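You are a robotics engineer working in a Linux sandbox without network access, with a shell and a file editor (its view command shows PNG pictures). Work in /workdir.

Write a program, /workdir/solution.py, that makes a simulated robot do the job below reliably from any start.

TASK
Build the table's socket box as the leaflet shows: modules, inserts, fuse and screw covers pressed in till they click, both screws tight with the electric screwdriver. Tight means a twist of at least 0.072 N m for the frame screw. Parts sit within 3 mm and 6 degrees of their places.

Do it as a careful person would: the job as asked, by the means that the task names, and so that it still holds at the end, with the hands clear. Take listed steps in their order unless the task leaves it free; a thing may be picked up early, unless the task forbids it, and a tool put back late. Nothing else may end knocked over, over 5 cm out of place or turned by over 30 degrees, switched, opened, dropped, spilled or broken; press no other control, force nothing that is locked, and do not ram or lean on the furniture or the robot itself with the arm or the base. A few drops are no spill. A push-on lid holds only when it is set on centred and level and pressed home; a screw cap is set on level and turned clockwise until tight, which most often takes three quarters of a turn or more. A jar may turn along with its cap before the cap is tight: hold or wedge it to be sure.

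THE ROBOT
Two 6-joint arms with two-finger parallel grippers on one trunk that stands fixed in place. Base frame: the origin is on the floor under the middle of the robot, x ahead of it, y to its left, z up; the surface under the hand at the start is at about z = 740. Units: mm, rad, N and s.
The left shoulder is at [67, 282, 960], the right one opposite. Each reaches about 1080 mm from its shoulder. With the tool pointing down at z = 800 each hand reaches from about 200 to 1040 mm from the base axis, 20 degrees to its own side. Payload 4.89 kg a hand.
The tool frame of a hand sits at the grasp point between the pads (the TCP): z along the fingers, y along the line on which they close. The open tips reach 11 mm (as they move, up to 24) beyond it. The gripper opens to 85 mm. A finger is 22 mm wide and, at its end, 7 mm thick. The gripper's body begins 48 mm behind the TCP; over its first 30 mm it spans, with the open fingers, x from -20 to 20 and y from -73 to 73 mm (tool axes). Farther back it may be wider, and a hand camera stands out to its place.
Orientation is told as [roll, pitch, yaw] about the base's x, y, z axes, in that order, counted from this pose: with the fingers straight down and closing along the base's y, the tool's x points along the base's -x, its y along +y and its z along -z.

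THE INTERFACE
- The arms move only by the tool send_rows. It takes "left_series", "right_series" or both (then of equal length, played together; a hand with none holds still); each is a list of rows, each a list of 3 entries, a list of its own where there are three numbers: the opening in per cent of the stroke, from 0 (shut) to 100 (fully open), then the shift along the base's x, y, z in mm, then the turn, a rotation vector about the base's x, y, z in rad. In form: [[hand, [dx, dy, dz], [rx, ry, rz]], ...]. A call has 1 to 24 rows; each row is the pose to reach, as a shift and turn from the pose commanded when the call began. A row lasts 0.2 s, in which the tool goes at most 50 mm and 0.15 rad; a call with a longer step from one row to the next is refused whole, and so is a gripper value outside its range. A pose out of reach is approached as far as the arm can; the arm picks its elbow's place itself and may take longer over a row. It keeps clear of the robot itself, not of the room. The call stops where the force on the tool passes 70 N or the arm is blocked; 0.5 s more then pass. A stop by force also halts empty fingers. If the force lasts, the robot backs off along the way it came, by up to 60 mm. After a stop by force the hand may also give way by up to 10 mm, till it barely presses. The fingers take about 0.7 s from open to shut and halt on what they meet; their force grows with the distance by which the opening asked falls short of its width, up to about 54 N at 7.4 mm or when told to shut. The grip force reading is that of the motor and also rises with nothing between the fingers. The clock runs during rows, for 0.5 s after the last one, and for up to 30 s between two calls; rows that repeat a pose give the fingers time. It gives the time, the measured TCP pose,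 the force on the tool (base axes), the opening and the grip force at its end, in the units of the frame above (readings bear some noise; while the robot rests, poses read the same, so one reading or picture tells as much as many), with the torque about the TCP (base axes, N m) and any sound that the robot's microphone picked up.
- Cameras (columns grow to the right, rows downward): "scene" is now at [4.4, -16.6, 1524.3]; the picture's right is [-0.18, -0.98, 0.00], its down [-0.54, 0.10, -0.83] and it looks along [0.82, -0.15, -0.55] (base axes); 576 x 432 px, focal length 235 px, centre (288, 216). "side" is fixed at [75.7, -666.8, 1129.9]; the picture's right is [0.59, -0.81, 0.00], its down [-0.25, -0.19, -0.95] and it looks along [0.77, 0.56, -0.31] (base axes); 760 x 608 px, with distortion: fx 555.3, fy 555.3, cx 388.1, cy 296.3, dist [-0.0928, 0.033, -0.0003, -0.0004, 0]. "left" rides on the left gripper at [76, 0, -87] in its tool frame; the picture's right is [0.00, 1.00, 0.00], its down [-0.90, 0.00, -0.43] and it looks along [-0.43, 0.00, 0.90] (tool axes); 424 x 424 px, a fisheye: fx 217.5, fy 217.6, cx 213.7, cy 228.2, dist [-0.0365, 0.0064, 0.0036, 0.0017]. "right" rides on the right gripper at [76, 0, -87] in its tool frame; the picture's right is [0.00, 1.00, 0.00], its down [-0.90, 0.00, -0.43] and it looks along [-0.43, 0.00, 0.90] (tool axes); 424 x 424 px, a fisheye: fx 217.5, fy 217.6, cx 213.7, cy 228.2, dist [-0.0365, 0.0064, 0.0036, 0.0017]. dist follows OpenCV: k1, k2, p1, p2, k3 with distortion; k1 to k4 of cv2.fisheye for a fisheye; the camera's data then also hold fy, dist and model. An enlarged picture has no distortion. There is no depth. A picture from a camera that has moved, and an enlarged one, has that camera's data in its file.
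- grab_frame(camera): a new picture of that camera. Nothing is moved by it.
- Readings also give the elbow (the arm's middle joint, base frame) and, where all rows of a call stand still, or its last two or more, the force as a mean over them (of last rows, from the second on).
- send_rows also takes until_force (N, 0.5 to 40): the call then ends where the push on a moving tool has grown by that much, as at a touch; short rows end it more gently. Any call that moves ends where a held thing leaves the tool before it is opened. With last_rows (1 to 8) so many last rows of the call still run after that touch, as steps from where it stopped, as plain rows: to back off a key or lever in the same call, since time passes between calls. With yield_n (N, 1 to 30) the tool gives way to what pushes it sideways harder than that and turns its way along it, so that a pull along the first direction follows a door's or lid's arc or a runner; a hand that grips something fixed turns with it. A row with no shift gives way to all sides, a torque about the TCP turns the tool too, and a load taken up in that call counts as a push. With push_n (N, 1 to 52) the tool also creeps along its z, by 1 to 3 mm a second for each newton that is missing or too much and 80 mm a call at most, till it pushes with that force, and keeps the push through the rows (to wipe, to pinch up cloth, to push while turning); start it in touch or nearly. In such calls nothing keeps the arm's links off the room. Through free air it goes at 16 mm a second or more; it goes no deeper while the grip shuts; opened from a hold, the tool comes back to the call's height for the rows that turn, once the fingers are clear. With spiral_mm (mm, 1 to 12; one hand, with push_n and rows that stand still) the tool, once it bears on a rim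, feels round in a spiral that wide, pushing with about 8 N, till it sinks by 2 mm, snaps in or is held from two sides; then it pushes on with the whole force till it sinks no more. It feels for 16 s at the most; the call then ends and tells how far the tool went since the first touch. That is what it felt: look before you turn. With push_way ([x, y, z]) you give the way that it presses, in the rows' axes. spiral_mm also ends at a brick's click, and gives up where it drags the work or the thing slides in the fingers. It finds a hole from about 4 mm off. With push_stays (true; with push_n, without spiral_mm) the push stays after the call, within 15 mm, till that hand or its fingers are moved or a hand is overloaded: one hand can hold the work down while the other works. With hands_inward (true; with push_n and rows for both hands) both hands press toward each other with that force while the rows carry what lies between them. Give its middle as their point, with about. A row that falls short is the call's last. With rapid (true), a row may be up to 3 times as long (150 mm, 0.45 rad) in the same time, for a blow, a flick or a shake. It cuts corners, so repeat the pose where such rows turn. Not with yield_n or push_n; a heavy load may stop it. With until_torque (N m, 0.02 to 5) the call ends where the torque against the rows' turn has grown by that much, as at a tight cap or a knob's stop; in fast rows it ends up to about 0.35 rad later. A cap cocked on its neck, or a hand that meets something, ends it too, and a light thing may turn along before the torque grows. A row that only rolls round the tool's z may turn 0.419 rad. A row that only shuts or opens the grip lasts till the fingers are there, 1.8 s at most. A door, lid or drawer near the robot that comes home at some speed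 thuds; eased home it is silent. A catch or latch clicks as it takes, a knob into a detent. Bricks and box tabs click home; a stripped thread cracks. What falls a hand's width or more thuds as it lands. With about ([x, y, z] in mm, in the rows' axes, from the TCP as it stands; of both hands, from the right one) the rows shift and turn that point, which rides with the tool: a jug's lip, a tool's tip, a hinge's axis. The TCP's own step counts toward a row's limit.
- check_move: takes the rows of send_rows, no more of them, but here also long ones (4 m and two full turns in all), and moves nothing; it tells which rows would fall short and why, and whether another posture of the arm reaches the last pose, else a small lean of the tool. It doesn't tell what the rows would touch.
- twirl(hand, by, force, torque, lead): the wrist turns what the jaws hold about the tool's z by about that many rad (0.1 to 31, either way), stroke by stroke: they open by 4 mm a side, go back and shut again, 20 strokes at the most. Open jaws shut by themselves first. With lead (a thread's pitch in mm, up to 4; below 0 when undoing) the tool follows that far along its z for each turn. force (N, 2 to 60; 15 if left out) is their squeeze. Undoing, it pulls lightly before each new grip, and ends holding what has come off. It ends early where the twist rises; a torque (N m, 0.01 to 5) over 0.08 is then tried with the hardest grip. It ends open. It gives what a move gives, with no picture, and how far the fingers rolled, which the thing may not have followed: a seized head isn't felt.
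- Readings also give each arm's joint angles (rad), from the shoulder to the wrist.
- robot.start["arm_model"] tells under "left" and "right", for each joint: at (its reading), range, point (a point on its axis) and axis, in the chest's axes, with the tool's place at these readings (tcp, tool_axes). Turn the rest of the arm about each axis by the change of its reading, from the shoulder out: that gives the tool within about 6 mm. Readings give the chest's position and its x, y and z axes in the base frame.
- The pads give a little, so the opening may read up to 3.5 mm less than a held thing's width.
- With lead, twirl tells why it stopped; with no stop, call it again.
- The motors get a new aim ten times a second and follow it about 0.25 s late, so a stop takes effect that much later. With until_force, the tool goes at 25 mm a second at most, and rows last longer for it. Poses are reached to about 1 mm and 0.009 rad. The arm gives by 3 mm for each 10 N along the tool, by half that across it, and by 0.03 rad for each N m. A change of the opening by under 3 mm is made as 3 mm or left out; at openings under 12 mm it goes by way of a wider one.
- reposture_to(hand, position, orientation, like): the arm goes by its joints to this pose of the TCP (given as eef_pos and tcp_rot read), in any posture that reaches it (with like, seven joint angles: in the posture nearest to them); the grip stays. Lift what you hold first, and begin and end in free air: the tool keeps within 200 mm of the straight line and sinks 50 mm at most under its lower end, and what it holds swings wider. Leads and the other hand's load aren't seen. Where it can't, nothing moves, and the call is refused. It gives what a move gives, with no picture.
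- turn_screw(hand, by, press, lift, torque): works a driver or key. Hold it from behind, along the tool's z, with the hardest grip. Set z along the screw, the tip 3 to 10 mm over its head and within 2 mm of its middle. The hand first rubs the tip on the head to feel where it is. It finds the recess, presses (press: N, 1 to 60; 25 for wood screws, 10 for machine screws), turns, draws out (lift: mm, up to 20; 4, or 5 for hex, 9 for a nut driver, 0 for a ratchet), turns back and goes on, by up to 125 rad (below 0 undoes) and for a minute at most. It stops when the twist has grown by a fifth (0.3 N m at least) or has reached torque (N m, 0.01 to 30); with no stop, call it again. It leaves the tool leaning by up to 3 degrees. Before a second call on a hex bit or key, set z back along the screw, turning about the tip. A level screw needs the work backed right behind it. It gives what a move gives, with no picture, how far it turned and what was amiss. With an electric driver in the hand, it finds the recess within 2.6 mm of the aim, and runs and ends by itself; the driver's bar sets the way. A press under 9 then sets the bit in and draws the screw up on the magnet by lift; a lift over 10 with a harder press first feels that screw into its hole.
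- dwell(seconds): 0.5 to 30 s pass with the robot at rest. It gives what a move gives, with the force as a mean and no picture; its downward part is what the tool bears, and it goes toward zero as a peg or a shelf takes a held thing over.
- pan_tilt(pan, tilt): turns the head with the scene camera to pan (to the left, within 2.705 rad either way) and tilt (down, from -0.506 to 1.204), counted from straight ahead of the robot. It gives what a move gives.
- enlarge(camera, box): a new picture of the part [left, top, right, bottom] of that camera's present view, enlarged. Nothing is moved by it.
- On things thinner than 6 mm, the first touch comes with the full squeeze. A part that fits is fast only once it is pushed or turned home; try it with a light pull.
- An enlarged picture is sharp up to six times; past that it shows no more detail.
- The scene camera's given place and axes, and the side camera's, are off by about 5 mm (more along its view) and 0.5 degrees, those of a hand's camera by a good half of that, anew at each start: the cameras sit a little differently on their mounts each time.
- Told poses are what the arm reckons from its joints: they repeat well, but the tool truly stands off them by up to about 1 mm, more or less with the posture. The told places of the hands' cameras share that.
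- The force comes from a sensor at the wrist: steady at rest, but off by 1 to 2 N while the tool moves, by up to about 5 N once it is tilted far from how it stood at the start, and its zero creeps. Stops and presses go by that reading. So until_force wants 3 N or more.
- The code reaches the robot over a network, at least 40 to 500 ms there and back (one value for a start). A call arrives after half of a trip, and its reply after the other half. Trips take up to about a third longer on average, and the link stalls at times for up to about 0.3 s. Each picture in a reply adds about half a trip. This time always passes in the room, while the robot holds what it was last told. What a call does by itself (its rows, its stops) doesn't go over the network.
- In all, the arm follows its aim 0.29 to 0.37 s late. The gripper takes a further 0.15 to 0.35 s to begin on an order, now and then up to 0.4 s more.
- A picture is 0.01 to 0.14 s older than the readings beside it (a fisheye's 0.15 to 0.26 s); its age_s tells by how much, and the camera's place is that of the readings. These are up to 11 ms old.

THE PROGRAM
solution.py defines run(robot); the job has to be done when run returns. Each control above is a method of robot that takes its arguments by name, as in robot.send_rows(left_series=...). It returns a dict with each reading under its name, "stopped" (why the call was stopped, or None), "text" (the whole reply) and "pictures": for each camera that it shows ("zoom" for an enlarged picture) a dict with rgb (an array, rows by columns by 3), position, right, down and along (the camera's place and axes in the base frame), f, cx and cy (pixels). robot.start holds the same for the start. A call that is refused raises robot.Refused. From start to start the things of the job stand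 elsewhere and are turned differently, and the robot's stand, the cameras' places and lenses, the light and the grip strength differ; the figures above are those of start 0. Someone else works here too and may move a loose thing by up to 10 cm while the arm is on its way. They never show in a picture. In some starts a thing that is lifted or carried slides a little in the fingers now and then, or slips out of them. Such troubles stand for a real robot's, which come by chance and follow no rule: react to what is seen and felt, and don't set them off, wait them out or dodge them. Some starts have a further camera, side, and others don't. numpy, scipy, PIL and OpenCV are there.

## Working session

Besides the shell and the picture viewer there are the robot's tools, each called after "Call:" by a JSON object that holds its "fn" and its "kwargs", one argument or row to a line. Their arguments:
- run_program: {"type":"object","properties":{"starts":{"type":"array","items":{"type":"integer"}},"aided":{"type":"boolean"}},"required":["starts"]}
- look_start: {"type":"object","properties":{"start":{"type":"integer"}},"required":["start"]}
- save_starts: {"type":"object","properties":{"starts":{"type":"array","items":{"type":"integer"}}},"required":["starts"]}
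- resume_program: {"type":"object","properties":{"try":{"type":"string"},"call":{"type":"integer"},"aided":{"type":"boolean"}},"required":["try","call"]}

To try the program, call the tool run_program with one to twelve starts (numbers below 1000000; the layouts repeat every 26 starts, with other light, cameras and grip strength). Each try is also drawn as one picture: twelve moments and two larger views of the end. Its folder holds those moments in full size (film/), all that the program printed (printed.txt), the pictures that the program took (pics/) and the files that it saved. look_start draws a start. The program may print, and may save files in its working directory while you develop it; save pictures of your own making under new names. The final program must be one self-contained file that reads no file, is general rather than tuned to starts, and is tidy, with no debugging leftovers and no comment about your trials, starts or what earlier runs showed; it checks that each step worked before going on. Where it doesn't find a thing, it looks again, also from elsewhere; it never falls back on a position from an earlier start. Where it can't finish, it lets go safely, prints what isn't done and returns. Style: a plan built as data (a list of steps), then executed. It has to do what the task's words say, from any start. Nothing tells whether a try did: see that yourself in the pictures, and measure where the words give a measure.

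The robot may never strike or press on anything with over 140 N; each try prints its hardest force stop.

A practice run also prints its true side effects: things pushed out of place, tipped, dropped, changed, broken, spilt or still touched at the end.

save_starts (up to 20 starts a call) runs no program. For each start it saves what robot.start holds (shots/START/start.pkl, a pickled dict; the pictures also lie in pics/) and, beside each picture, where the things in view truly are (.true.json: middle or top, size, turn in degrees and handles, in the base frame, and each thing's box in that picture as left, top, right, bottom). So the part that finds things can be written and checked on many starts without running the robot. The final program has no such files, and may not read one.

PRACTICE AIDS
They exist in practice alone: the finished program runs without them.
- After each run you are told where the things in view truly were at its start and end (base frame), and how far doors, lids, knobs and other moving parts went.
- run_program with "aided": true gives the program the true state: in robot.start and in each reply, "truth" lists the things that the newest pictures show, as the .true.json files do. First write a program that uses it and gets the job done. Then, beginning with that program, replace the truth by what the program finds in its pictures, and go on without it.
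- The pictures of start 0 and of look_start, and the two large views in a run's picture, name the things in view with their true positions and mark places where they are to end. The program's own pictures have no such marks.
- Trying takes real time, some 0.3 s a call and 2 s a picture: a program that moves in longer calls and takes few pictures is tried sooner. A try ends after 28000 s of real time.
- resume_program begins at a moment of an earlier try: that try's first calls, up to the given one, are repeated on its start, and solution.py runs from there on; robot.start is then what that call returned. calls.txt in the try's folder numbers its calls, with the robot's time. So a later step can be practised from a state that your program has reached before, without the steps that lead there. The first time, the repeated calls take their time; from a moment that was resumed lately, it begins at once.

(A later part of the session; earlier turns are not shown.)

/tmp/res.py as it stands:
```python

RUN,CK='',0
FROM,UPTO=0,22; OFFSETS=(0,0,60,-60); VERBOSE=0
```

View /workdir/pics/m.png

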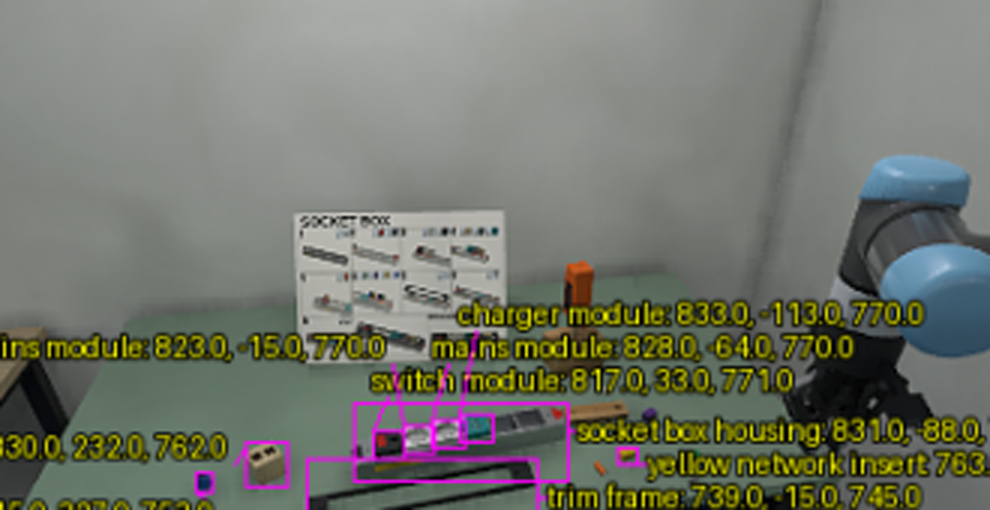

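```bash
cd /workdir; wc -l src/*.py; cat dev/res.sh; cat dev/r2.py; cat src/80_plan.py
```

```text
    71 src/05_dev.py
    92 src/10_geometry.py
   243 src/20_robot.py
   212 src/30_shapes.py
   286 src/35_parts.py
   448 src/40_vision.py
    80 src/50_motion.py
   247 src/55_bench.py
   185 src/60_grasp.py
   485 src/70_skills.py
    73 src/80_plan.py
  2422 total
# usage: res.sh file RUN CK [extra python]
cd /workdir; (echo; echo "RUN,CK='$2',$3"; echo "$4") > /tmp/res.py; sh dev/mk.sh $1 /tmp/res.py
VERBOSE=1
def run(robot):
    b=restore(robot,RUN,CK) if RUN else Bench(Counting(robot))
    if 'FIX' in globals(): exec(FIX)
    for k,st in list(enumerate(PLAN))[FROM:UPTO]:
        if b.top is not None: checkpoint(b,f'{k} {st}')
        if not carry_out(b,st): print('FAILED at',k,st); break
    else: print('ALL DONE')
    for arm in b.arms.values():
        with suppress(Trouble): empty_hand(b, arm)
        with suppress(Trouble): b.park(arm)
    checkpoint(b,'end')


# ----------------------------------------------------------------------------
# The plan
# ----------------------------------------------------------------------------

@dataclass
class Step:
    """One step of the job: a skill, the thing that it works on, and where on which other thing that belongs."""
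    skill: callable
    thing: str
    base: str = None
    seat: np.ndarray = None

    def __str__(self):
        return f"{self.skill.__name__.replace('_', ' ')} the {self.thing}"

    def perform(self, bench):
        self.skill(bench, bench[self.thing], *([bench[self.base], self.seat] if self.base else []))


PLAN = [
    Step(choose_place, "housing"),
    Step(fit_in, "inlet", "housing", pose((-SLOT_X, 0, 7), turn(math.pi * Z))),
    Step(fit_in, "grommet", "housing", pose((SLOT_X, 0, 7))),
    Step(fit_in, "switch", "housing", pose((BAYS[0], 0, 10))),
    Step(fit_in, "mains 1", "housing", pose((BAYS[1], 0, 10))),
    Step(fit_in, "mains 2", "housing", pose((BAYS[2], 0, 10))),
    Step(fit_in, "charger", "housing", pose((BAYS[3], 0, 10))),
    Step(fit_carrier, "grey carrier", "housing", pose((BAYS[4], 0, 10))),
    Step(fit_carrier, "beige carrier", "housing", pose((BAYS[5], 0, 10))),
    Step(fit_in, "fuse", "switch", pose((FUSE_X, 0, 14))),
    Step(fit_in, "blue insert", "grey carrier", pose((-POCKET_X, 0, 12))),
    Step(fit_in, "yellow insert", "grey carrier", pose((POCKET_X, 0, 12))),
    Step(fit_in, "purple insert", "beige carrier", pose((-POCKET_X, 0, 12))),
    Step(fit_in, "green insert", "beige carrier", pose((POCKET_X, 0, 12))),
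    Step(fit_in, "frame", "housing", pose((0, 0, 25.5))),
    Step(put_in, "screw 1", "frame", pose((-SCREW_X, 0, 3.9))),
    Step(put_in, "screw 2", "frame", pose((SCREW_X, 0, 3.9))),
    Step(tighten, "screw 1", "frame", pose((-SCREW_X, 0, -0.3))),
    Step(tighten, "screw 2", "frame", pose((SCREW_X, 0, -0.3))),
    Step(put_in, "driver", "stand", DRIVER_SEAT),
    Step(fit_in, "cover 1", "frame", pose((-SCREW_X, 0, 10.5))),
    Step(fit_in, "cover 2", "frame", pose((SCREW_X, 0, 10.5))),
]
OFFSETS = (0, 0, 60, -60, 30, -30)     # from how far aside the table is looked over, at each attempt


def carry_out(bench, step):
    """Does the step; after a trouble, with emptied hands and a new look at the table, it tries again."""
    for attempt, offset in enumerate(OFFSETS):
        try:
            if attempt or bench.top is None:
                for arm in bench.arms.values():
                    empty_hand(bench, arm)
                bench.survey(offset)
            step.perform(bench)
            return True
        except Trouble as trouble:
            print(f"{step}: {trouble}")
    return False


def run(robot):
    bench, steps = Bench(robot), list(PLAN)
    while steps and carry_out(bench, steps[0]):
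        steps.pop(0)
    for arm in bench.arms.values():
        with suppress(Trouble):
            empty_hand(bench, arm)
        with suppress(Trouble):
            bench.park(arm)
    print("Not done: " + "; ".join(map(str, steps)) if steps else "The socket box is built.")
```

```bash
cd /workdir; cat src/05_dev.py src/10_geometry.py src/20_robot.py
```

```text
VERBOSE = 1
DEBUG = []
def note(text, level=1):
    if level <= VERBOSE: print(text)
def describe(m):
    def lean(t): return round(math.degrees(math.acos(min(1,-t[2,2])))*(1 if t[2,0]>=0 else -1))
    return f"{m.side[0]} w{m.grasp.widths:.0f} {lean(m.source@m.grasp.tools)}>{lean(m.target@m.grasp.tools)} c{m.cost:.1f}"+("" if m.arrives else f" via {m.target[:2,3].round(0)} z{m.target[2,2]:.0f}")
SHOTS = []
def shot(label, view, shape, guess, place):
    import pickle
    p = view.picture
    im = cv2.resize((255 * (p.rgb / 255.) ** 0.75).astype('u1'), None, fx=1.5, fy=1.5, interpolation=cv2.INTER_CUBIC)
    pts, ac, w = view.outline(shape, place)
    for q, ww in zip(p.project(pts), w):
        cv2.circle(im, tuple(np.round(((q + .5) * 1.5 - .5) * 8).astype(int)), 7, (255, 255, 0) if ww > 0.5 else (0, 255, 255), -1, cv2.LINE_AA, 3)
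    im = np.ascontiguousarray(im[::-1, ::-1]); n = len(SHOTS); SHOTS.append(label)
    cv2.putText(im, f'{n} {label}', (4, 22), 0, 0.75, (0, 255, 255), 2)
    cv2.imwrite(f'd{n:03d}.jpg', im[:, :, ::-1], [cv2.IMWRITE_JPEG_QUALITY, 85])
    pickle.dump(dict(label=label, picture=dict(rgb=p.rgb, place=p.place, f=p.f, centre=p.centre, tool=p.tool, opening=p.opening, table=p.table),
                     blockers=(view.blockers.poses, view.blockers.halves), edges=shape.edges.astype('f4'), spots=shape.spots.astype('f4'), colours=shape.colours,
                     boxes=(shape.boxes.poses, shape.boxes.halves), guess=guess, place=place), open(f'd{n:03d}.pkl', 'wb'))
    return n
def note(text, level=1):
    open('trace.txt', 'a').write(text + '\n')
    if level <= VERBOSE: print(text)
def trace(arm, goal, rows, options):
    note(f"      {arm.side[0]} n{len(rows)} d{np.round(rows[-1][1], 1)} at {arm.tool[:3, 3].round(1)} err {(arm.tool - goal)[:3, 3].round(2)} {(1000 * turn_vector(arm.tool[:3, :3] @ goal[:3, :3].T)).round(0)} F{arm.force.round(0)} w{arm.opening} {options or ''} {arm.stopped or ''} {[l for l in arm.text.splitlines() if l.startswith('heard')] or ''}", 9)
class Counting:
    def __init__(s, robot, n=0): s._r, s.n, s.start, s.Refused, s.last = robot, n, robot.start, robot.Refused, robot.start
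    def __getattr__(s, name):
        f = getattr(s._r, name)
        def g(**k):
            r = f(**k); s.n += 1; s.last = r
            for t in r.get('truth') or []: TRUTH[t['name'] + str(t.get('id', ''))] = t
            return r
        return g
TRUTH = {}
def checkpoint(b, label):
    import pickle
    n = b.arms['left'].robot.n
    st = dict(things={k: (None if t.base is None else getattr(t.base, 'name', None) or t.base.side, t.seat) for k, t in b.things.items()},
              arms={s: {k: (v.name if k == 'held' and v else v) for k, v in a.__dict__.items() if k != 'robot'} for s, a in b.arms.items()},
              on_table=b.top.on_table, n=n, head=dict(b.head.whole.__dict__), flags={k: {f: v for f, v in t.__dict__.items() if f not in ('kind', 'base', 'seat')} for k, t in b.things.items()})
    pickle.dump(st, open(f'ck{n}.pkl', 'wb')); note(f'ck {n} {label}', 2)
def restore(robot, run, n):
    import pickle, glob
    st = pickle.load(open(glob.glob(f"/workdir/runs/{run}/ck{n}.pkl")[-1], 'rb'))
    robot = Counting(robot, n)
    b = Bench.__new__(Bench); b.things = {k: Thing(k) for k in THINGS}; b.arms = {}
    for s, d in st['arms'].items():
        a = b.arms[s] = Arm.__new__(Arm); a.__dict__.update(d); a.robot = robot; a.heard = ''; a.torque = getattr(a, 'torque', np.zeros(3)); a.held = a.held and b.things[a.held]
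    for k, (base, seat) in st['things'].items():
        b[k].base, b[k].seat = base and (b.things.get(base) or b.arms[base]), seat
    for k, f in st.get('flags', {}).items(): b[k].__dict__.update(f)
    import re
    lay = int(re.search(r'start(\d+)', run).group(1))
    b.head = Head.__new__(Head); b.head.robot = robot
    if 'head' in st: b.head.whole = st['head']
    else:
        lens = pickle.load(open(f'/workdir/shots/{lay}/start.pkl', 'rb'))['pictures']['scene']
        b.head.whole = Picture(np.asarray(lens["rgb"]), camera_place(lens), lens["f"], np.array([lens["cx"], lens["cy"]]))
    if isinstance(b.head.whole, dict): b.head.whole = Picture(**b.head.whole)
    b.top = TopView.__new__(TopView); b.top.on_table = st['on_table']
    return b
def true_of(arm, thing, place):
    ts = arm.robot.last.get('truth') or []
    ts = [t for t in ts if 'centre' in t]
    if not ts: return ''
    t = min(ts, key=lambda t: np.linalg.norm(np.array(t['centre']) - place[:3, 3]))
    d = np.array(t['centre']) - place[:3, 3]
    return f"true-est {d.round(1)} tilt {t.get('tilt')}/{np.degrees(np.arccos(np.clip(place[2, 2], -1, 1))):.0f}" if np.linalg.norm(d) < 25 else ''
import itertools
import math
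from collections import Counter
from contextlib import suppress
from dataclasses import dataclass, field
from functools import lru_cache

import cv2
import numpy as np
from scipy.spatial.transform import Rotation

cv2.setNumThreads(1)

# ----------------------------------------------------------------------------
# Geometry: poses are 4 x 4 matrices in the base frame, in mm and rad
# ----------------------------------------------------------------------------

X, Y, Z = np.eye(3)
TABLE = 740.0


class Trouble(Exception):
    """A step did not go as planned; the caller may look again and retry."""


def unit(v):
    v = np.asarray(v, float)
    return v / np.maximum(np.linalg.norm(v, axis=-1, keepdims=True), 1e-12)


def turn(vector):
    return Rotation.from_rotvec(np.asarray(vector, float)).as_matrix()


def turn_vector(matrix):
    return Rotation.from_matrix(matrix).as_rotvec()


def pose(position=(0, 0, 0), axes=None):
    position = np.asarray(position, float)
    axes = np.eye(3) if axes is None else np.asarray(axes, float)
    out = np.zeros(np.broadcast_shapes(position.shape[:-1], axes.shape[:-2]) + (4, 4))
    out[..., :3, :3], out[..., :3, 3], out[..., 3, 3] = axes, position, 1
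    return out


def inverse(t):
    back = np.swapaxes(t[..., :3, :3], -1, -2)
    return pose(-(back @ t[..., :3, 3:])[..., 0], back)


def apply(t, points):
    return np.asarray(points, float) @ np.swapaxes(t[..., :3, :3], -1, -2) + t[..., None, :3, 3]


def point_of(t, point):
    return t[..., :3, :3] @ np.asarray(point, float) + t[..., :3, 3]


def shifted(t, shift):
    return pose(t[..., :3, 3] + shift, t[..., :3, :3])


def twisted(t, twist, pivot):
    """The pose t, turned about the pivot and shifted; twist = (shift, turn)."""
    spin = turn(twist[3:])
    return pose(spin @ (t[:3, 3] - pivot) + pivot + twist[:3], spin @ t[:3, :3])


def between(a, b, share):
    """The pose that lies this share of the way from a to b."""
    twist = np.concatenate([b[:3, 3] - a[:3, 3], turn_vector(b[:3, :3] @ a[:3, :3].T)])
    return twisted(a, share * twist, a[:3, 3])


def gap(a, b):
    """Distance and angle between two poses."""
    return (np.linalg.norm(a[:3, 3] - b[:3, 3]),
            np.linalg.norm(turn_vector(a[:3, :3] @ b[:3, :3].T)))


def heading(angle):
    return np.stack([np.cos(angle), np.sin(angle), np.zeros_like(angle)], -1)


def tool_axes(closing, pointing):
    """Tool axes from the fingers' closing line and the way they point."""
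    closing, pointing = np.broadcast_arrays(unit(closing), unit(pointing))
    return np.stack([np.cross(closing, pointing), closing, pointing], -1)


DOWN = tool_axes(Y, -Z)


# ----------------------------------------------------------------------------
# The robot: kinematics, body, motion and cameras
# ----------------------------------------------------------------------------

SIDES = {"right": 1.0, "left": -1.0}
ARM_BASE = np.array([60.0, -420.0, 960.0])      # of the right arm; the left is its mirror image
UPPER_ARM, FOREARM, SIDE_STEP, WRIST_LINK, TOOL_LENGTH = 425.0, 392.0, 134.0, 100.0, 242.0
MAX_STRETCH, MAX_ROLL = 808.0, 2.95
STROKE, PAD_HALF = 85.0, 11.0


def tip_length(opening):
    """How far the finger tips reach beyond the TCP at this opening."""
    return math.sqrt(57.15 ** 2 - (opening / 2 - 5.5) ** 2) - 32.3


class Posture:
    """The arm's posture for one or many tool poses, elbow up and wrist ahead."""

    def __init__(self, side, tools):
        flip = np.array([1, SIDES[side], 1])
        pointing, back = tools[..., :3, 2] * flip, tools[..., :3, 0] * flip
        wrist = tools[..., :3, 3] * flip - TOOL_LENGTH * pointing - ARM_BASE
        radius = np.maximum(np.hypot(wrist[..., 0], wrist[..., 1]), SIDE_STEP + 1)
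        swing = np.arctan2(wrist[..., 1], wrist[..., 0]) - np.arcsin(SIDE_STEP / radius)
        ahead, inward = heading(swing), heading(swing + math.pi / 2)
        link = unit(np.cross(pointing, inward))
        knuckle = wrist - WRIST_LINK * link
        out, up = (knuckle * ahead).sum(-1), knuckle[..., 2]
        self.stretch = np.hypot(out, up)
        cosine = (UPPER_ARM ** 2 + self.stretch ** 2 - FOREARM ** 2) / (2 * UPPER_ARM * self.stretch)
        lift = np.arctan2(up, out) + np.arccos(np.clip(cosine, -1, 1))
        elbow = UPPER_ARM * (np.cos(lift)[..., None] * ahead + np.sin(lift)[..., None] * Z)
        self.roll = np.arctan2(-(back * np.cross(pointing, link)).sum(-1), -(back * link).sum(-1))
        pitch = np.arctan2(link[..., 2], (link * ahead).sum(-1))
        self.ok = ((self.stretch < MAX_STRETCH) & (out > 180) & (np.abs(self.roll) < MAX_ROLL)
                   & (np.abs((pointing * inward).sum(-1)) < 0.9) & (pitch > -1.1) & (pitch < 1.5))
        forearm_end = knuckle - SIDE_STEP * inward
        joints = [wrist, wrist - 30 * pointing, wrist - 50 * link, knuckle + 25 * inward,
                  knuckle - 20 * inward, knuckle - 75 * inward]
        joints += [forearm_end + (elbow - forearm_end) * k for k in (0, 0.12, 0.24, 0.36, 0.5)]
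        self.centres = (np.stack(joints, -2) + ARM_BASE) * flip
        self.radii = np.array([45, 45, 45, 50, 50, 50, 52, 50, 50, 50, 50.0])


def rolled_tools(side, positions, pointings, rolls):
    """Tool poses from their places, the way they point and the last joint's angle."""
    pointings = unit(pointings)
    tools = pose(positions, tool_axes(np.cross(pointings, X + 0.3 * Z), pointings))
    extra = (rolls - Posture(side, tools).roll) * SIDES[side]
    return tools @ pose(axes=turn(extra[..., None] * Z))


@lru_cache(None)
def hand_balls(opening):
    """The gripper as balls (x, y, z, radius) in the tool frame; the first 28 are the pads."""
    half, tip, balls = opening / 2, tip_length(opening), []
    for sign in (-1, 1):
        for y in (half + 1.5, half + 5.5):
            balls += [(x, sign * y, tip - 1.5, 1.5) for x in (-9.9, 0, 9.9)]
            balls += [(x, sign * y, tip - z, 1.5) for x in (-9.9, 9.9) for z in (10, 20)]
    crank = 0.56 - math.asin((half - 5.5) / 57.15)
    coupler = np.linspace((half + 25.5, tip - 51), (30.6 + 31.8 * math.cos(crank), 31.8 * math.sin(crank) - 83.3), 5)
    for sign in (-1, 1):
        balls += [(x, sign * (half + 8), tip - z, 5) for x in (-5, 5) for z in (11, 21, 31)]
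        balls += [(x, sign * (half + 7.5), tip - 44.5, 8) for x in (-13, 0, 13)]
        balls += [(x, sign * y, z, 10) for x in (-7, 7) for y, z in coupler]
    balls += [(0, 0, -72, 24), (0, -24, -80, 22), (0, 24, -80, 22), (-42, 0, -98, 21)]
    balls += [(0, 0, z, 42) for z in (-128, -160, -195)]
    balls += [(82, 0, -98, 23), (52, 0, -113, 12)]
    return np.array(balls, float)


@dataclass
class Picture:
    """An undistorted picture; `place` is the camera's pose (x right, y down, z along)."""
    rgb: np.ndarray
    place: np.ndarray
    f: float
    centre: np.ndarray
    tool: np.ndarray = None         # the pose and opening of the hand that took it
    opening: float = STROKE
    table: np.ndarray = None        # the table's colour as this camera sees it
    cache: dict = field(default_factory=dict)

    @property
    def eye(self):
        return self.place[:3, 3]

    def project(self, points):
        local = (np.asarray(points, float) - self.eye) @ self.place[:3, :3]
        return self.f * local[..., :2] / np.maximum(local[..., 2:], 1.0) + self.centre

    def on_level(self, pixels, z):
        """Where the rays of these pixels meet the height z."""
        flat = (np.asarray(pixels, float) - self.centre) / self.f
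        rays = np.concatenate([flat, np.ones(flat.shape[:-1] + (1,))], -1) @ self.place[:3, :3].T
        return self.eye + rays * (z - self.eye[2]) / np.minimum(rays[..., 2:], -1e-3)

    def inside(self, pixels, border=3):
        size = np.array(self.rgb.shape[1::-1])
        return ((pixels >= border) & (pixels < size - 1 - border)).all(-1)

    def scale(self, point):
        """Pixels to the millimetre at this point."""
        return self.f / max((point - self.eye) @ self.place[:3, 2], 1.0)


def ask(robot, control, **arguments):
    try:
        return getattr(robot, control)(**arguments)
    except robot.Refused as refusal:
        raise Trouble(f"{control} was refused ({refusal})") from None


def camera_place(data):
    axes = np.stack([data["right"], data["down"], data["along"]], 1)
    return pose(data["position"], Rotation.from_matrix(axes).as_matrix())


class Arm:
    """One arm, with its gripper and its camera."""

    def __init__(self, robot, side):
        self.robot, self.side = robot, side
        self.lens = robot.start["pictures"][side]
        self.asked_opening = STROKE
        self.heard = ""
        self._read(robot.start)
        self.aim, self.readings = self.tool, 1
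        self.mount = inverse(self.tool) @ camera_place(self.lens)
        self.camera_fix = np.eye(4)         # from the told to the true place of the camera
        self.table = None                   # the table's colour as this camera sees it
        self.held = None                    # the thing between the fingers

    @property
    def place(self):
        return self.tool

    def _read(self, reply):
        get = lambda name: reply[f"{self.side}_{name}"]
        self.tool = pose(get("eef_pos"), Rotation.from_euler("xyz", get("tcp_rot")).as_matrix() @ DOWN)
        self.force, self.torque = np.array(get("wrist_force")), np.array(get("wrist_torque"))
        self.opening = get("grip_width")
        self.stopped, self.text = reply["stopped"], reply["text"]
        self.heard += "".join(line for line in reply["text"].split("\n") if line.startswith("heard"))

    def send(self, tools, **options):
        """Plays these tool poses as rows; False if the call was stopped."""
        while len(tools):
            part, tools = tools[:20], tools[20:]
            rows = [[round(100 * self.asked_opening / STROKE, 2),
                     (t[:3, 3] - self.aim[:3, 3]).round(3).tolist(),
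                     turn_vector(t[:3, :3] @ self.aim[:3, :3].T).round(5).tolist()] for t in part]
            self._read(ask(self.robot, "send_rows", **{f"{self.side}_series": rows}, **options))
            trace(self, part[-1], rows, options)
            # The commanded pose isn't told: the readings since the last stop are averaged for it.
            distance, angle = gap(part[-1], self.tool)
            lost = self.stopped or "push_n" in options or distance > 2.5 or angle > 0.03
            self.readings = 1 if lost else min(self.readings + 1, 6)
            self.aim = between(part[-1], self.tool, 1 / self.readings)
            if self.stopped and (self.held or "left the tool" not in self.stopped):
                return False
            if self.stopped:        # the hand has only come clear of a thing, and goes on
                tools = [*part[np.argmin([np.dot(gap(t, self.tool), (1, 300)) for t in part]):], *tools]
        return True

    def line(self, goal, step=30.0, **options):
        """Moves straight to the goal, by rows of at most `step` mm."""
        distance, angle = gap(goal, self.aim)
        count = max(1, math.ceil(distance / step), math.ceil(angle / 0.12))
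        return self.send([between(self.aim, goal, (k + 1) / count) for k in range(count)] + [goal], **options)

    def reach(self, goal, step=10.0):
        """Moves straight to the goal, also out of a push, in which the arm has given way."""
        for _ in range(10):
            if not self.line(goal, step):
                break
            if gap(goal, self.tool)[0] < 2.5:
                return
        raise Trouble(f"the {self.side} arm did not get through ({self.stopped})")

    def rise(self, height, step=10.0):
        self.reach(shifted(self.aim, height * Z), step)

    def feel(self, depth, step=1.5, force=4.0):
        """Goes gently down by `depth` mm; True if it touched something on the way."""
        return not self.line(shifted(self.aim, -depth * Z), step, until_force=force)

    def touch(self, depth, step=1.5, force=3.0):
        """The tool's height where it meets something within `depth` mm, felt till that repeats; else None."""
        goal, lowest = shifted(self.aim, -depth * Z), np.inf
        while not self.line(goal, step, until_force=force) or self.tool[2, 3] > goal[2, 3] + 2.5:
            if self.tool[2, 3] > lowest - 0.5:
                return min(lowest, self.tool[2, 3])
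            lowest, step = self.tool[2, 3], 0.6
        return None

    def push(self, force, rows=5, **options):
        """Presses straight down with this force."""
        self.send([self.aim] * rows, push_n=force, push_way=[0, 0, -1], **options)

    def grip(self, opening):
        """Opens or shuts the fingers, and gives the width that they come to."""
        self.asked_opening = float(np.clip(opening, 0, STROKE))
        self.send([self.aim])
        return self.opening

    def camera(self, tool):
        return tool @ self.mount @ self.camera_fix

    def photo(self, point, radius):
        """An enlarged picture of the ball with this radius round the point."""
        local = point_of(inverse(self.camera(self.tool)), point)
        angle = math.atan2(math.hypot(*local[:2]), local[2])
        half = np.clip(self.lens["f"] * math.atan(radius / np.linalg.norm(local)), 36, 110)
        away = min(self.lens["f"] * angle * (1 - 0.035 * angle ** 2), 215 - 1.3 * half)
        spot = away * unit(local[:2]) + [self.lens["cx"], self.lens["cy"]]
        spot = np.clip(spot, half, np.array(self.lens["rgb"].shape[1::-1]) - half)
        box = [int(v) for v in (*(spot - half), *(spot + half))]
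        data = ask(self.robot, "enlarge", camera=self.side, box=box)["pictures"]["zoom"]
        return Picture(np.asarray(data["rgb"]), self.camera(self.tool), data["f"],
                       np.array([data["cx"], data["cy"]]) - 0.5, self.tool, self.opening, self.table)


class Head:
    """The head's camera, which is never turned."""

    def __init__(self, robot):
        self.robot, lens = robot, robot.start["pictures"]["scene"]
        self.whole = Picture(np.asarray(lens["rgb"]), camera_place(lens), lens["f"], np.array([lens["cx"], lens["cy"]]))

    def photo(self, point, arm):
        """An enlarged picture of what lies round the point, where this arm works."""
        half = np.array([44, 33])
        spot = np.clip(self.whole.project(point), half, self.whole.rgb.shape[1::-1] - half)
        box = [int(v) for v in (*(spot - half), *(spot + half))]
        data = ask(self.robot, "enlarge", camera="scene", box=box)["pictures"]["zoom"]
        rgb = np.asarray(data["rgb"])
        return Picture(rgb, camera_place(data), data["f"], np.array([data["cx"], data["cy"]]) - 0.5,
                       arm.tool, arm.opening, np.median(rgb[::4, ::4], (0, 1)) + 3)
```

```bash
cd /workdir; cat src/50_motion.py src/55_bench.py
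```

```text
# ----------------------------------------------------------------------------
# Moving clear of things
# ----------------------------------------------------------------------------

ROOM_HALF_WIDTH = 770.0


def balls_floor(tool, balls):
    """The height of the hand's lowest point."""
    return (apply(tool, balls[:, :3])[:, 2] - balls[:, 3]).min()


def gaps(centres, radii, boxes):
    """For each set of balls, how near it comes to a box, to the table or to the room's sides."""
    if not centres.size:
        return np.zeros(centres.shape[:-2])
    nearest = np.minimum(centres[..., 2] - TABLE, ROOM_HALF_WIDTH - np.abs(centres[..., 1]))
    limit = (nearest - radii).min(-1, keepdims=True).clip(0, 36) + radii
    return (np.minimum(nearest, boxes.near(centres, limit.max()).distance(centres, limit)) - radii).min(-1)


def clearance(side, tools, balls, boxes):
    """How near the arm comes to things at each tool pose; minus infinity where it doesn't reach."""
    posture = Posture(side, tools)
    ok, out = posture.ok, np.full(len(tools), -np.inf)
    out[ok] = np.minimum(gaps(apply(tools[ok], balls[:, :3]), balls[:, 3], boxes),
                         gaps(posture.centres[ok], posture.radii, boxes))
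    return out


def route(side, start, goal, balls, boxes, height, vias):
    """Rows that lead to the goal clear of everything, slowly where things are near, and if they can, over the vias.

    On its way across, the hand keeps `height` mm over the table, above things that may have been moved.
    """
    ends = np.stack([start, goal])
    rolls, room = Posture(side, ends).roll, clearance(side, ends, balls, boxes).clip((-40, -3), 12)
    turning = abs(rolls[1] - rolls[0]) + np.linalg.norm(goal[:3, 2] - start[:3, 2])
    homeward = unit((ARM_BASE * [1, SIDES[side], 1] - ends[:, :3, 3]) * [1, 1, 0])
    pulls = [(0, 0)] + [pair for pull in (25, 70, 150, 260) for pair in ((pull, pull), (pull, 0), (0, pull))]
    detours = sorted(itertools.product((0, 12, 25, 45, 70, 110, 160, 230, 300), pulls, [()]),
                     key=lambda detour: detour[0] + 1.2 * max(detour[1]))
    detours = [(rise, (0, 0), vias) for rise in (0, 12, 25, 45, 70) if len(vias)] + detours
    for narrow, (rise, pull, stations) in itertools.product((0, 60), detours):
        first, last = ends[:, :3, 3] + np.array(pull)[:, None] * homeward
        level = max(min(first[2], last[2]), TABLE + height) + rise
        over = np.array([first, *((x, y, level) for x, y in stations), last])
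        over[:, 2] = np.maximum(over[:, 2], level)
        corners = np.stack([start[:3, 3], *over, goal[:3, 3]])
        lengths = np.linalg.norm(np.diff(corners, axis=0), axis=1) + 1e-3
        lengths[1:-1] *= 1 + 120 * turning / lengths[1:-1].sum()
        marks = np.concatenate([[0], lengths.cumsum()])
        along = np.linspace(0, marks[-1], int(marks[-1] / 4) + 2)
        share = np.interp(along, marks[[1, -2]], (0, 1))
        places = np.stack([np.interp(along, marks, column) for column in corners.T], 1)
        tools = rolled_tools(side, places, start[:3, 2] + share[:, None] * (goal[:3, 2] - start[:3, 2]),
                             rolls[0] + share * (rolls[1] - rolls[0]))
        widening = 0.15 * np.maximum(along - narrow, 0)
        wanted = np.minimum(np.minimum(room[0] + widening, room[1] + widening[::-1]), 12) - 1 - narrow / 60
        check = (along > 8) if not Posture(side, start).ok else along >= 0
        if (clearance(side, tools[check][::5], balls, boxes) < wanted[check][::5]).any():
            continue
        free = clearance(side, tools, balls, boxes)
        if (free >= wanted)[check].all():
            steps = np.linalg.norm(np.diff(places, axis=0), axis=1)
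            turns = np.linalg.norm(turn_vector(tools[1:, :3, :3] @ tools[:-1, :3, :3].swapaxes(1, 2)), axis=1)
            pace = np.clip(1.2 * np.maximum(free[1:], 0), 10, 42)
            time = np.concatenate([[0], np.maximum(steps / pace, turns / 0.115).cumsum()])
            rows = np.searchsorted(time, np.linspace(0, time[-1], math.ceil(time[-1]) + 1)[1:-1])
            return [*tools[rows], goal, goal]
    return None


@lru_cache(None)
def leanings():
    """Tool axes in every direction, upright or leaning about the fingers' closing line."""
    yaws, tilts = np.radians(np.arange(0, 360, 15)), np.radians(np.arange(-45, 61, 15))
    return (turn(yaws[:, None] * Z)[:, None] @ turn(tilts[:, None] * Y) @ DOWN).reshape(-1, 3, 3)


# ----------------------------------------------------------------------------
# The bench: what is known about the things, and how to go and look at them
# ----------------------------------------------------------------------------

THINGS = ["leaflet", "stand", "driver", "housing", "frame", "block", "switch", "mains 1", "mains 2",
          "charger", "grey carrier", "beige carrier", "inlet", "grommet", "fuse", "blue insert",
          "yellow insert", "purple insert", "green insert", "cover 1", "cover 2", "screw 1", "screw 2"]
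DRIVER_SEAT = pose([0, 0, 82.5 - BIT])
LOOKING_DISTANCE = 165.0


class Thing:
    """One thing on the table. Once it sits in another, or in a hand, it goes where that one goes."""

    def __init__(self, name):
        self.name, self.kind = name, KINDS[name.rstrip(" 12")]
        self.base, self.seat = None, None
        self.keyed = False      # whether it must keep its heading, although it looks the same either way
        self.clicked = False
        self.upset = False      # whether it is in doubt which way up it lies
        self.last = None        # its pose when it got lost
        self.tried = []         # the tool poses in which it has been taken, or missed

    @property
    def place(self):
        return self.seat if self.base is None else self.base.place @ self.seat

    @property
    def root(self):
        return self if self.base is None else self.base.root

    def alike(self):
        return self.kind.alike()[:1 if self.keyed else None]

    def put(self, place, base=None):
        self.base, self.seat = base, place if base is None else inverse(base.place) @ place

    def lose(self):
        self.last, self.upset, self.keyed = self.place, True, False
        self.put(None)

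    def is_on(self, other):
        return self is other or isinstance(self.base, Thing) and self.base.is_on(other)


class Bench:
    def __init__(self, robot):
        self.arms = {side: Arm(robot, side) for side in SIDES}
        self.head = Head(robot)
        self.things = {name: Thing(name) for name in THINGS}
        self.top = None

    def __getitem__(self, name):
        return self.things[name]

    def movable(self):
        """The known parts that lie on the table."""
        return [thing for thing in self.things.values() if thing.kind.holds and thing.base is None and thing.seat is not None]

    def boxes(self, *without):
        """The bulk of all known things but these, and what sits on them."""
        known = [thing for thing in self.things.values()
                 if thing.seat is not None and not any(map(thing.is_on, without))]
        return sum((thing.kind.shape.boxes.moved(thing.place) for thing in known), Boxes())

    def whole(self, thing):
        """The thing's shape together with all that sits on it."""
        shape = Shape(thing.kind.shape.spacing).add(thing.kind.shape, pose())
        for other in self.things.values():
            if other.base is thing:
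                shape.add(self.whole(other), other.seat)
        return shape

    def travel(self, arm, goal):
        """Takes the hand to the goal through free air; the other arm keeps out of the way."""
        for other in self.arms.values():
            if other is not arm:
                self.park(other)
        self._go(arm, goal)

    def spread(self, arm, opening):
        """Opens or shuts the empty hand, where there is room for that."""
        balls = np.vstack([hand_balls(round(arm.opening)), hand_balls(opening)])
        if abs(arm.opening - opening) > 1:
            if clearance(arm.side, arm.aim[None], balls, self.boxes())[0] < 3:
                self.park(arm)
            arm.grip(opening)

    def park(self, arm):
        self._go(arm, pose([460, -450 * SIDES[arm.side], 1050], DOWN))

    def bare_way(self, thing, goal):
        """Two points by which a small thing is carried to the goal over bare table, so that a slip does least harm."""
        if thing.kind.shape.size > 100:
            return ()
        ground = np.dstack([*np.meshgrid(np.arange(480, 1240, 8), np.arange(-760, 760, 8), indexing="ij"), np.full((95, 190), TABLE + 5)])
        reach = thing.kind.shape.size / 3 + 25
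        housing = self["housing"].kind.shape.boxes.moved(self["housing"].place)
        risk = 1 + sum(weight * (1 - room / reach).clip(0, 1) for weight, room in (
            (6, self.boxes(thing).distance(ground)), (12, housing.distance(ground)), (12, self.top.inland(ground))))
        points = np.vstack([thing.place[:2, 3], goal[:2], ground[18:58:4, 20:172:4, :2].reshape(-1, 2)])
        legs = points[:, None] + np.linspace(0.02, 0.98, 25)[:, None, None, None] * (points - points[:, None])
        costs = (look_up(risk[None], 0, (legs - ground[0, 0, :2])[..., ::-1] / 8).mean(0)
                 * np.linalg.norm(points - points[:, None], axis=-1))
        total = costs[0, :, None] + costs + costs[:, 1]
        return points[[k for k in np.unravel_index(total.argmin(), total.shape) if k > 1]]

    def _go(self, arm, goal):
        distance, angle = gap(goal, arm.aim)
        if distance < 1 and angle < 0.01:
            return
        balls, boxes = hand_balls(round(arm.opening)), self.boxes(arm.held)
        if arm.held:
            load = apply(arm.held.seat, self.whole(arm.held).boxes.points())
            balls = np.vstack([balls, np.pad(load, ((0, 0), (0, 1)))])
        vias = self.bare_way(arm.held, point_of(goal, arm.held.seat[:3, 3])) if arm.held and distance > 60 else ()
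        rows = route(arm.side, arm.aim, goal, balls, boxes, 0 if arm.held else 90, vias)
        if rows is None:
            raise Trouble(f"the {arm.side} arm finds no free way")
        near = sum(distance < 45 and angle < 0.01 for distance, angle in (gap(row, goal) for row in rows[1:]))
        near *= balls_floor(goal, balls) < TABLE + 70       # low down, it may meet a thing that has been moved
        if not (arm.send(rows[:len(rows) - near]) and arm.send(rows[len(rows) - near:], until_force=9)):
            raise Trouble(f"the {arm.side} arm did not get through ({arm.stopped})")
        if gap(arm.tool, goal)[0] > 2.5:
            arm.reach(goal)

    def _overview(self, offset):
        """Pictures of the whole table from above; the cameras are set up on the way."""
        pictures = []
        for side, arm in self.arms.items():
            stations = [(770, 0.0, 715, y) for y in (520, 312, 104)] + [(900, 0.25, 955, y) for y in (104, 312, 520)]
            taken, ready = [], arm.table is not None
            self.spread(arm, STROKE)
            for x, lean, target, y in stations:
                y = offset - y * SIDES[side]
                self.travel(arm, pose([x - abs(offset) / 2, y, 1035], turn(-lean * Y) @ DOWN))
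                ready = ready or calibrate(arm)
                taken.append(arm.photo(np.array([target, y, TABLE + 10]), 165))
            arm.table = np.median([picture.rgb[120:300:4, 120:300:4] for picture in taken], (0, 1, 2)) + 3
            for picture in taken:
                picture.table, picture.place = arm.table, arm.camera(picture.tool)
            pictures += taken
        return pictures

    def survey(self, offset=0.0):
        """Finds every loose thing: first where it was, else anywhere on the table."""
        pictures = self._overview(offset)
        self.top = TopView(pictures, Boxes())
        loose = [thing for thing in self.things.values() if thing.base is None]
        for thing in loose:
            if thing.seat is not None:
                place, score = locate_in(pictures, self.boxes(thing), self.whole(thing), thing.place,
                                         min(thing.kind.swing(thing.place), 0.1))
                thing.put(place)
                if score < thing.kind.seen:
                    thing.lose()
        for thing in loose:
            if thing.name == "driver" and thing.seat is None:
                stand = self["stand"]
                stand.put(stand.place @ stand.kind.alike()[int(stand.place[1, 0] > 0)])
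                thing.put(stand.place @ DRIVER_SEAT, stand)
            elif thing.seat is None:
                place, score = TopView(pictures, self.boxes()).find(thing.kind, self.whole(thing), thing.kind.rests * thing.upset)
                note(f"found {thing.name} {score:.2f} {place is not None and place[:3, 3].round()}") if score < 0.6 or thing.upset else None
                thing.put(place)
        for picture in pictures:
            picture.cache.clear()

    def viewpoint(self, thing, points, directions):
        """An arm, its pose and one of the points to see the thing at, as nearly as can be from its direction."""
        boxes, others, best = self.boxes(), self.boxes(thing), (np.inf, None)
        for (side, arm), angle in itertools.product(self.arms.items(), (0.4, 0.15)):
            sight = np.array([-math.sin(angle), 0, math.cos(angle)])
            for point, direction in zip(points, directions):
                eyes = point - LOOKING_DISTANCE * leanings() @ sight
                tools = pose(eyes - leanings() @ arm.mount[:3, 3], leanings())
                costs = (np.arccos((unit(eyes - point) @ direction).clip(-1, 1)) + 0.1 * (arm.aim[0, 3] < 500)
                         + 0.03 * np.abs(Posture(side, tools).roll - Posture(side, arm.aim).roll)
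                         + 0.1 * np.arccos(-tools[:, 2, 2].clip(-1, 1)))
                order = [k for k in np.argsort(costs) if costs[k] < best[0]]
                free = clearance(side, tools[order], hand_balls(STROKE), boxes) > 12
                corners, close = point + 5 * np.array([X, -X, Y, -Y]) + 2 * Z, others.near(point, LOOKING_DISTANCE)
                for k in itertools.compress(order, free):
                    cost = costs[k] + close.hide(corners, eyes[k]).mean()
                    best = min(best, (cost, (arm, tools[k], point)), key=lambda pair: pair[0])
        if best[1] is None:
            raise Trouble(f"there is no place to see the {thing.name} from")
        return best[1]

    def look_at(self, thing, points, directions, margin):
        """Views of the thing from close by, from the handiest of these directions."""
        arm, tool, point = self.viewpoint(thing, points, directions)
        self.travel(arm, tool)
        shape = thing.kind.shape
        points = [point_of(thing.place, shape.middle)] if shape.size < 100 else [point, *apply(thing.place, [-150 * X, 150 * X])]
        self.looking = arm
        return [View(arm.photo(point, min(shape.size / 2 + margin, 90)), self.boxes(thing)) for point in points]

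    def inspect(self, thing):
        """Takes a close look at a loose thing: just where it lies, and which way round. In doubt, it looks from all sides.

        False if it is there, but lies in none of its usual ways, as when it leans on something.
        """
        if thing.seat is None:
            raise Trouble(f"the {thing.name} is not in sight")
        kind, shape = thing.kind, self.whole(thing)
        thing.put(kind.rested(thing.place))
        middle, before = point_of(thing.place, shape.middle), thing.place if thing.last is None else thing.last
        tells = [(point_of(thing.place, point), unit(thing.place[:3, :3] @ normal + Z))
                 for point, normal, _ in kind.shape.tells[:2] if thing.place[2, :3] @ normal > -0.5]
        views = self.look_at(thing, *zip(*(tells or [(middle, Z)])), 10)
        place, score, lead = recognise(kind, shape, [thing.place], views, 6, before)
        note(f"  #{shot(f'inspect {thing.name} {score:.2f}', views[0], shape, thing.place, place)} inspect {thing.name} {score:.2f} lead {lead:.1f} {(place - thing.place)[:3, 3].round(1)} {true_of(self.looking, thing, place)}", 2)
        if thing.upset or lead < 1.2 or score < kind.seen + 0.2 * (len(kind.rests) > 1):
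            way = thing.place[:3, np.abs(thing.place[2, :3]).argmin()]
            for side in (way, np.cross(way, Z), -way, np.cross(Z, way)):
                views += self.look_at(thing, [middle], [unit(side + Z)], 24)
            guesses = kind.laid(thing.place, kind.rests)
            place, score, lead = recognise(kind, shape, guesses, views, 24, before, 1.5 * (not thing.upset))
            note(f"  #{[shot(f'round {thing.name} {score:.2f}', view, shape, thing.place, place) for view in views[1:]][0]} round {thing.name} {score:.2f} lead {lead:.1f} {(place - thing.place)[:3, 3].round(1)} {true_of(self.looking, thing, place)}")
            if score < kind.seen + 0.05:
                if thing.upset and thing.last is not None and score > 0.3:
                    return False
                thing.lose()
                raise Trouble(f"the {thing.name} is not where it was")
        thing.put(kind.rested(place))
        thing.upset, thing.last = lead < 1.2, None
        return True

    def confirm(self, thing, pictures, reach=5.0):
        """Corrects the place of a thing that isn't held by these pictures, if it shows in them."""
        if thing.base is None:
            thing.put(thing.kind.rested(thing.place))
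        shape, views = self.whole(thing), [View(picture, self.boxes(thing)) for picture in pictures]
        if sum(len(view.outline(shape, thing.place)[0]) for view in views) < 25:
            return
        place, score = locate(shape, thing.place, views, reach, min(thing.kind.swing(thing.place), 0.1))
        for reach, swing, margin in ((1.5, 0.03, 0), (20, 0.3, 0.1)):
            if score < thing.kind.seen + 0.2:
                other = locate(shape, thing.place, views, reach, min(thing.kind.swing(thing.place), swing))
                place, score = other if other[1] > score + margin else (place, score)
        note(f"  #{shot(f'confirm {thing.name} {score:.2f}', views[0], shape, thing.place, place)} confirm {thing.name} {score:.2f} {(place - thing.place)[:3, 3].round(1)}", 1 + (score > thing.kind.seen + 0.1))
        if score < thing.kind.seen:
            raise Trouble(f"the {thing.name} is not where it was")
        thing.put(place, thing.base)
```

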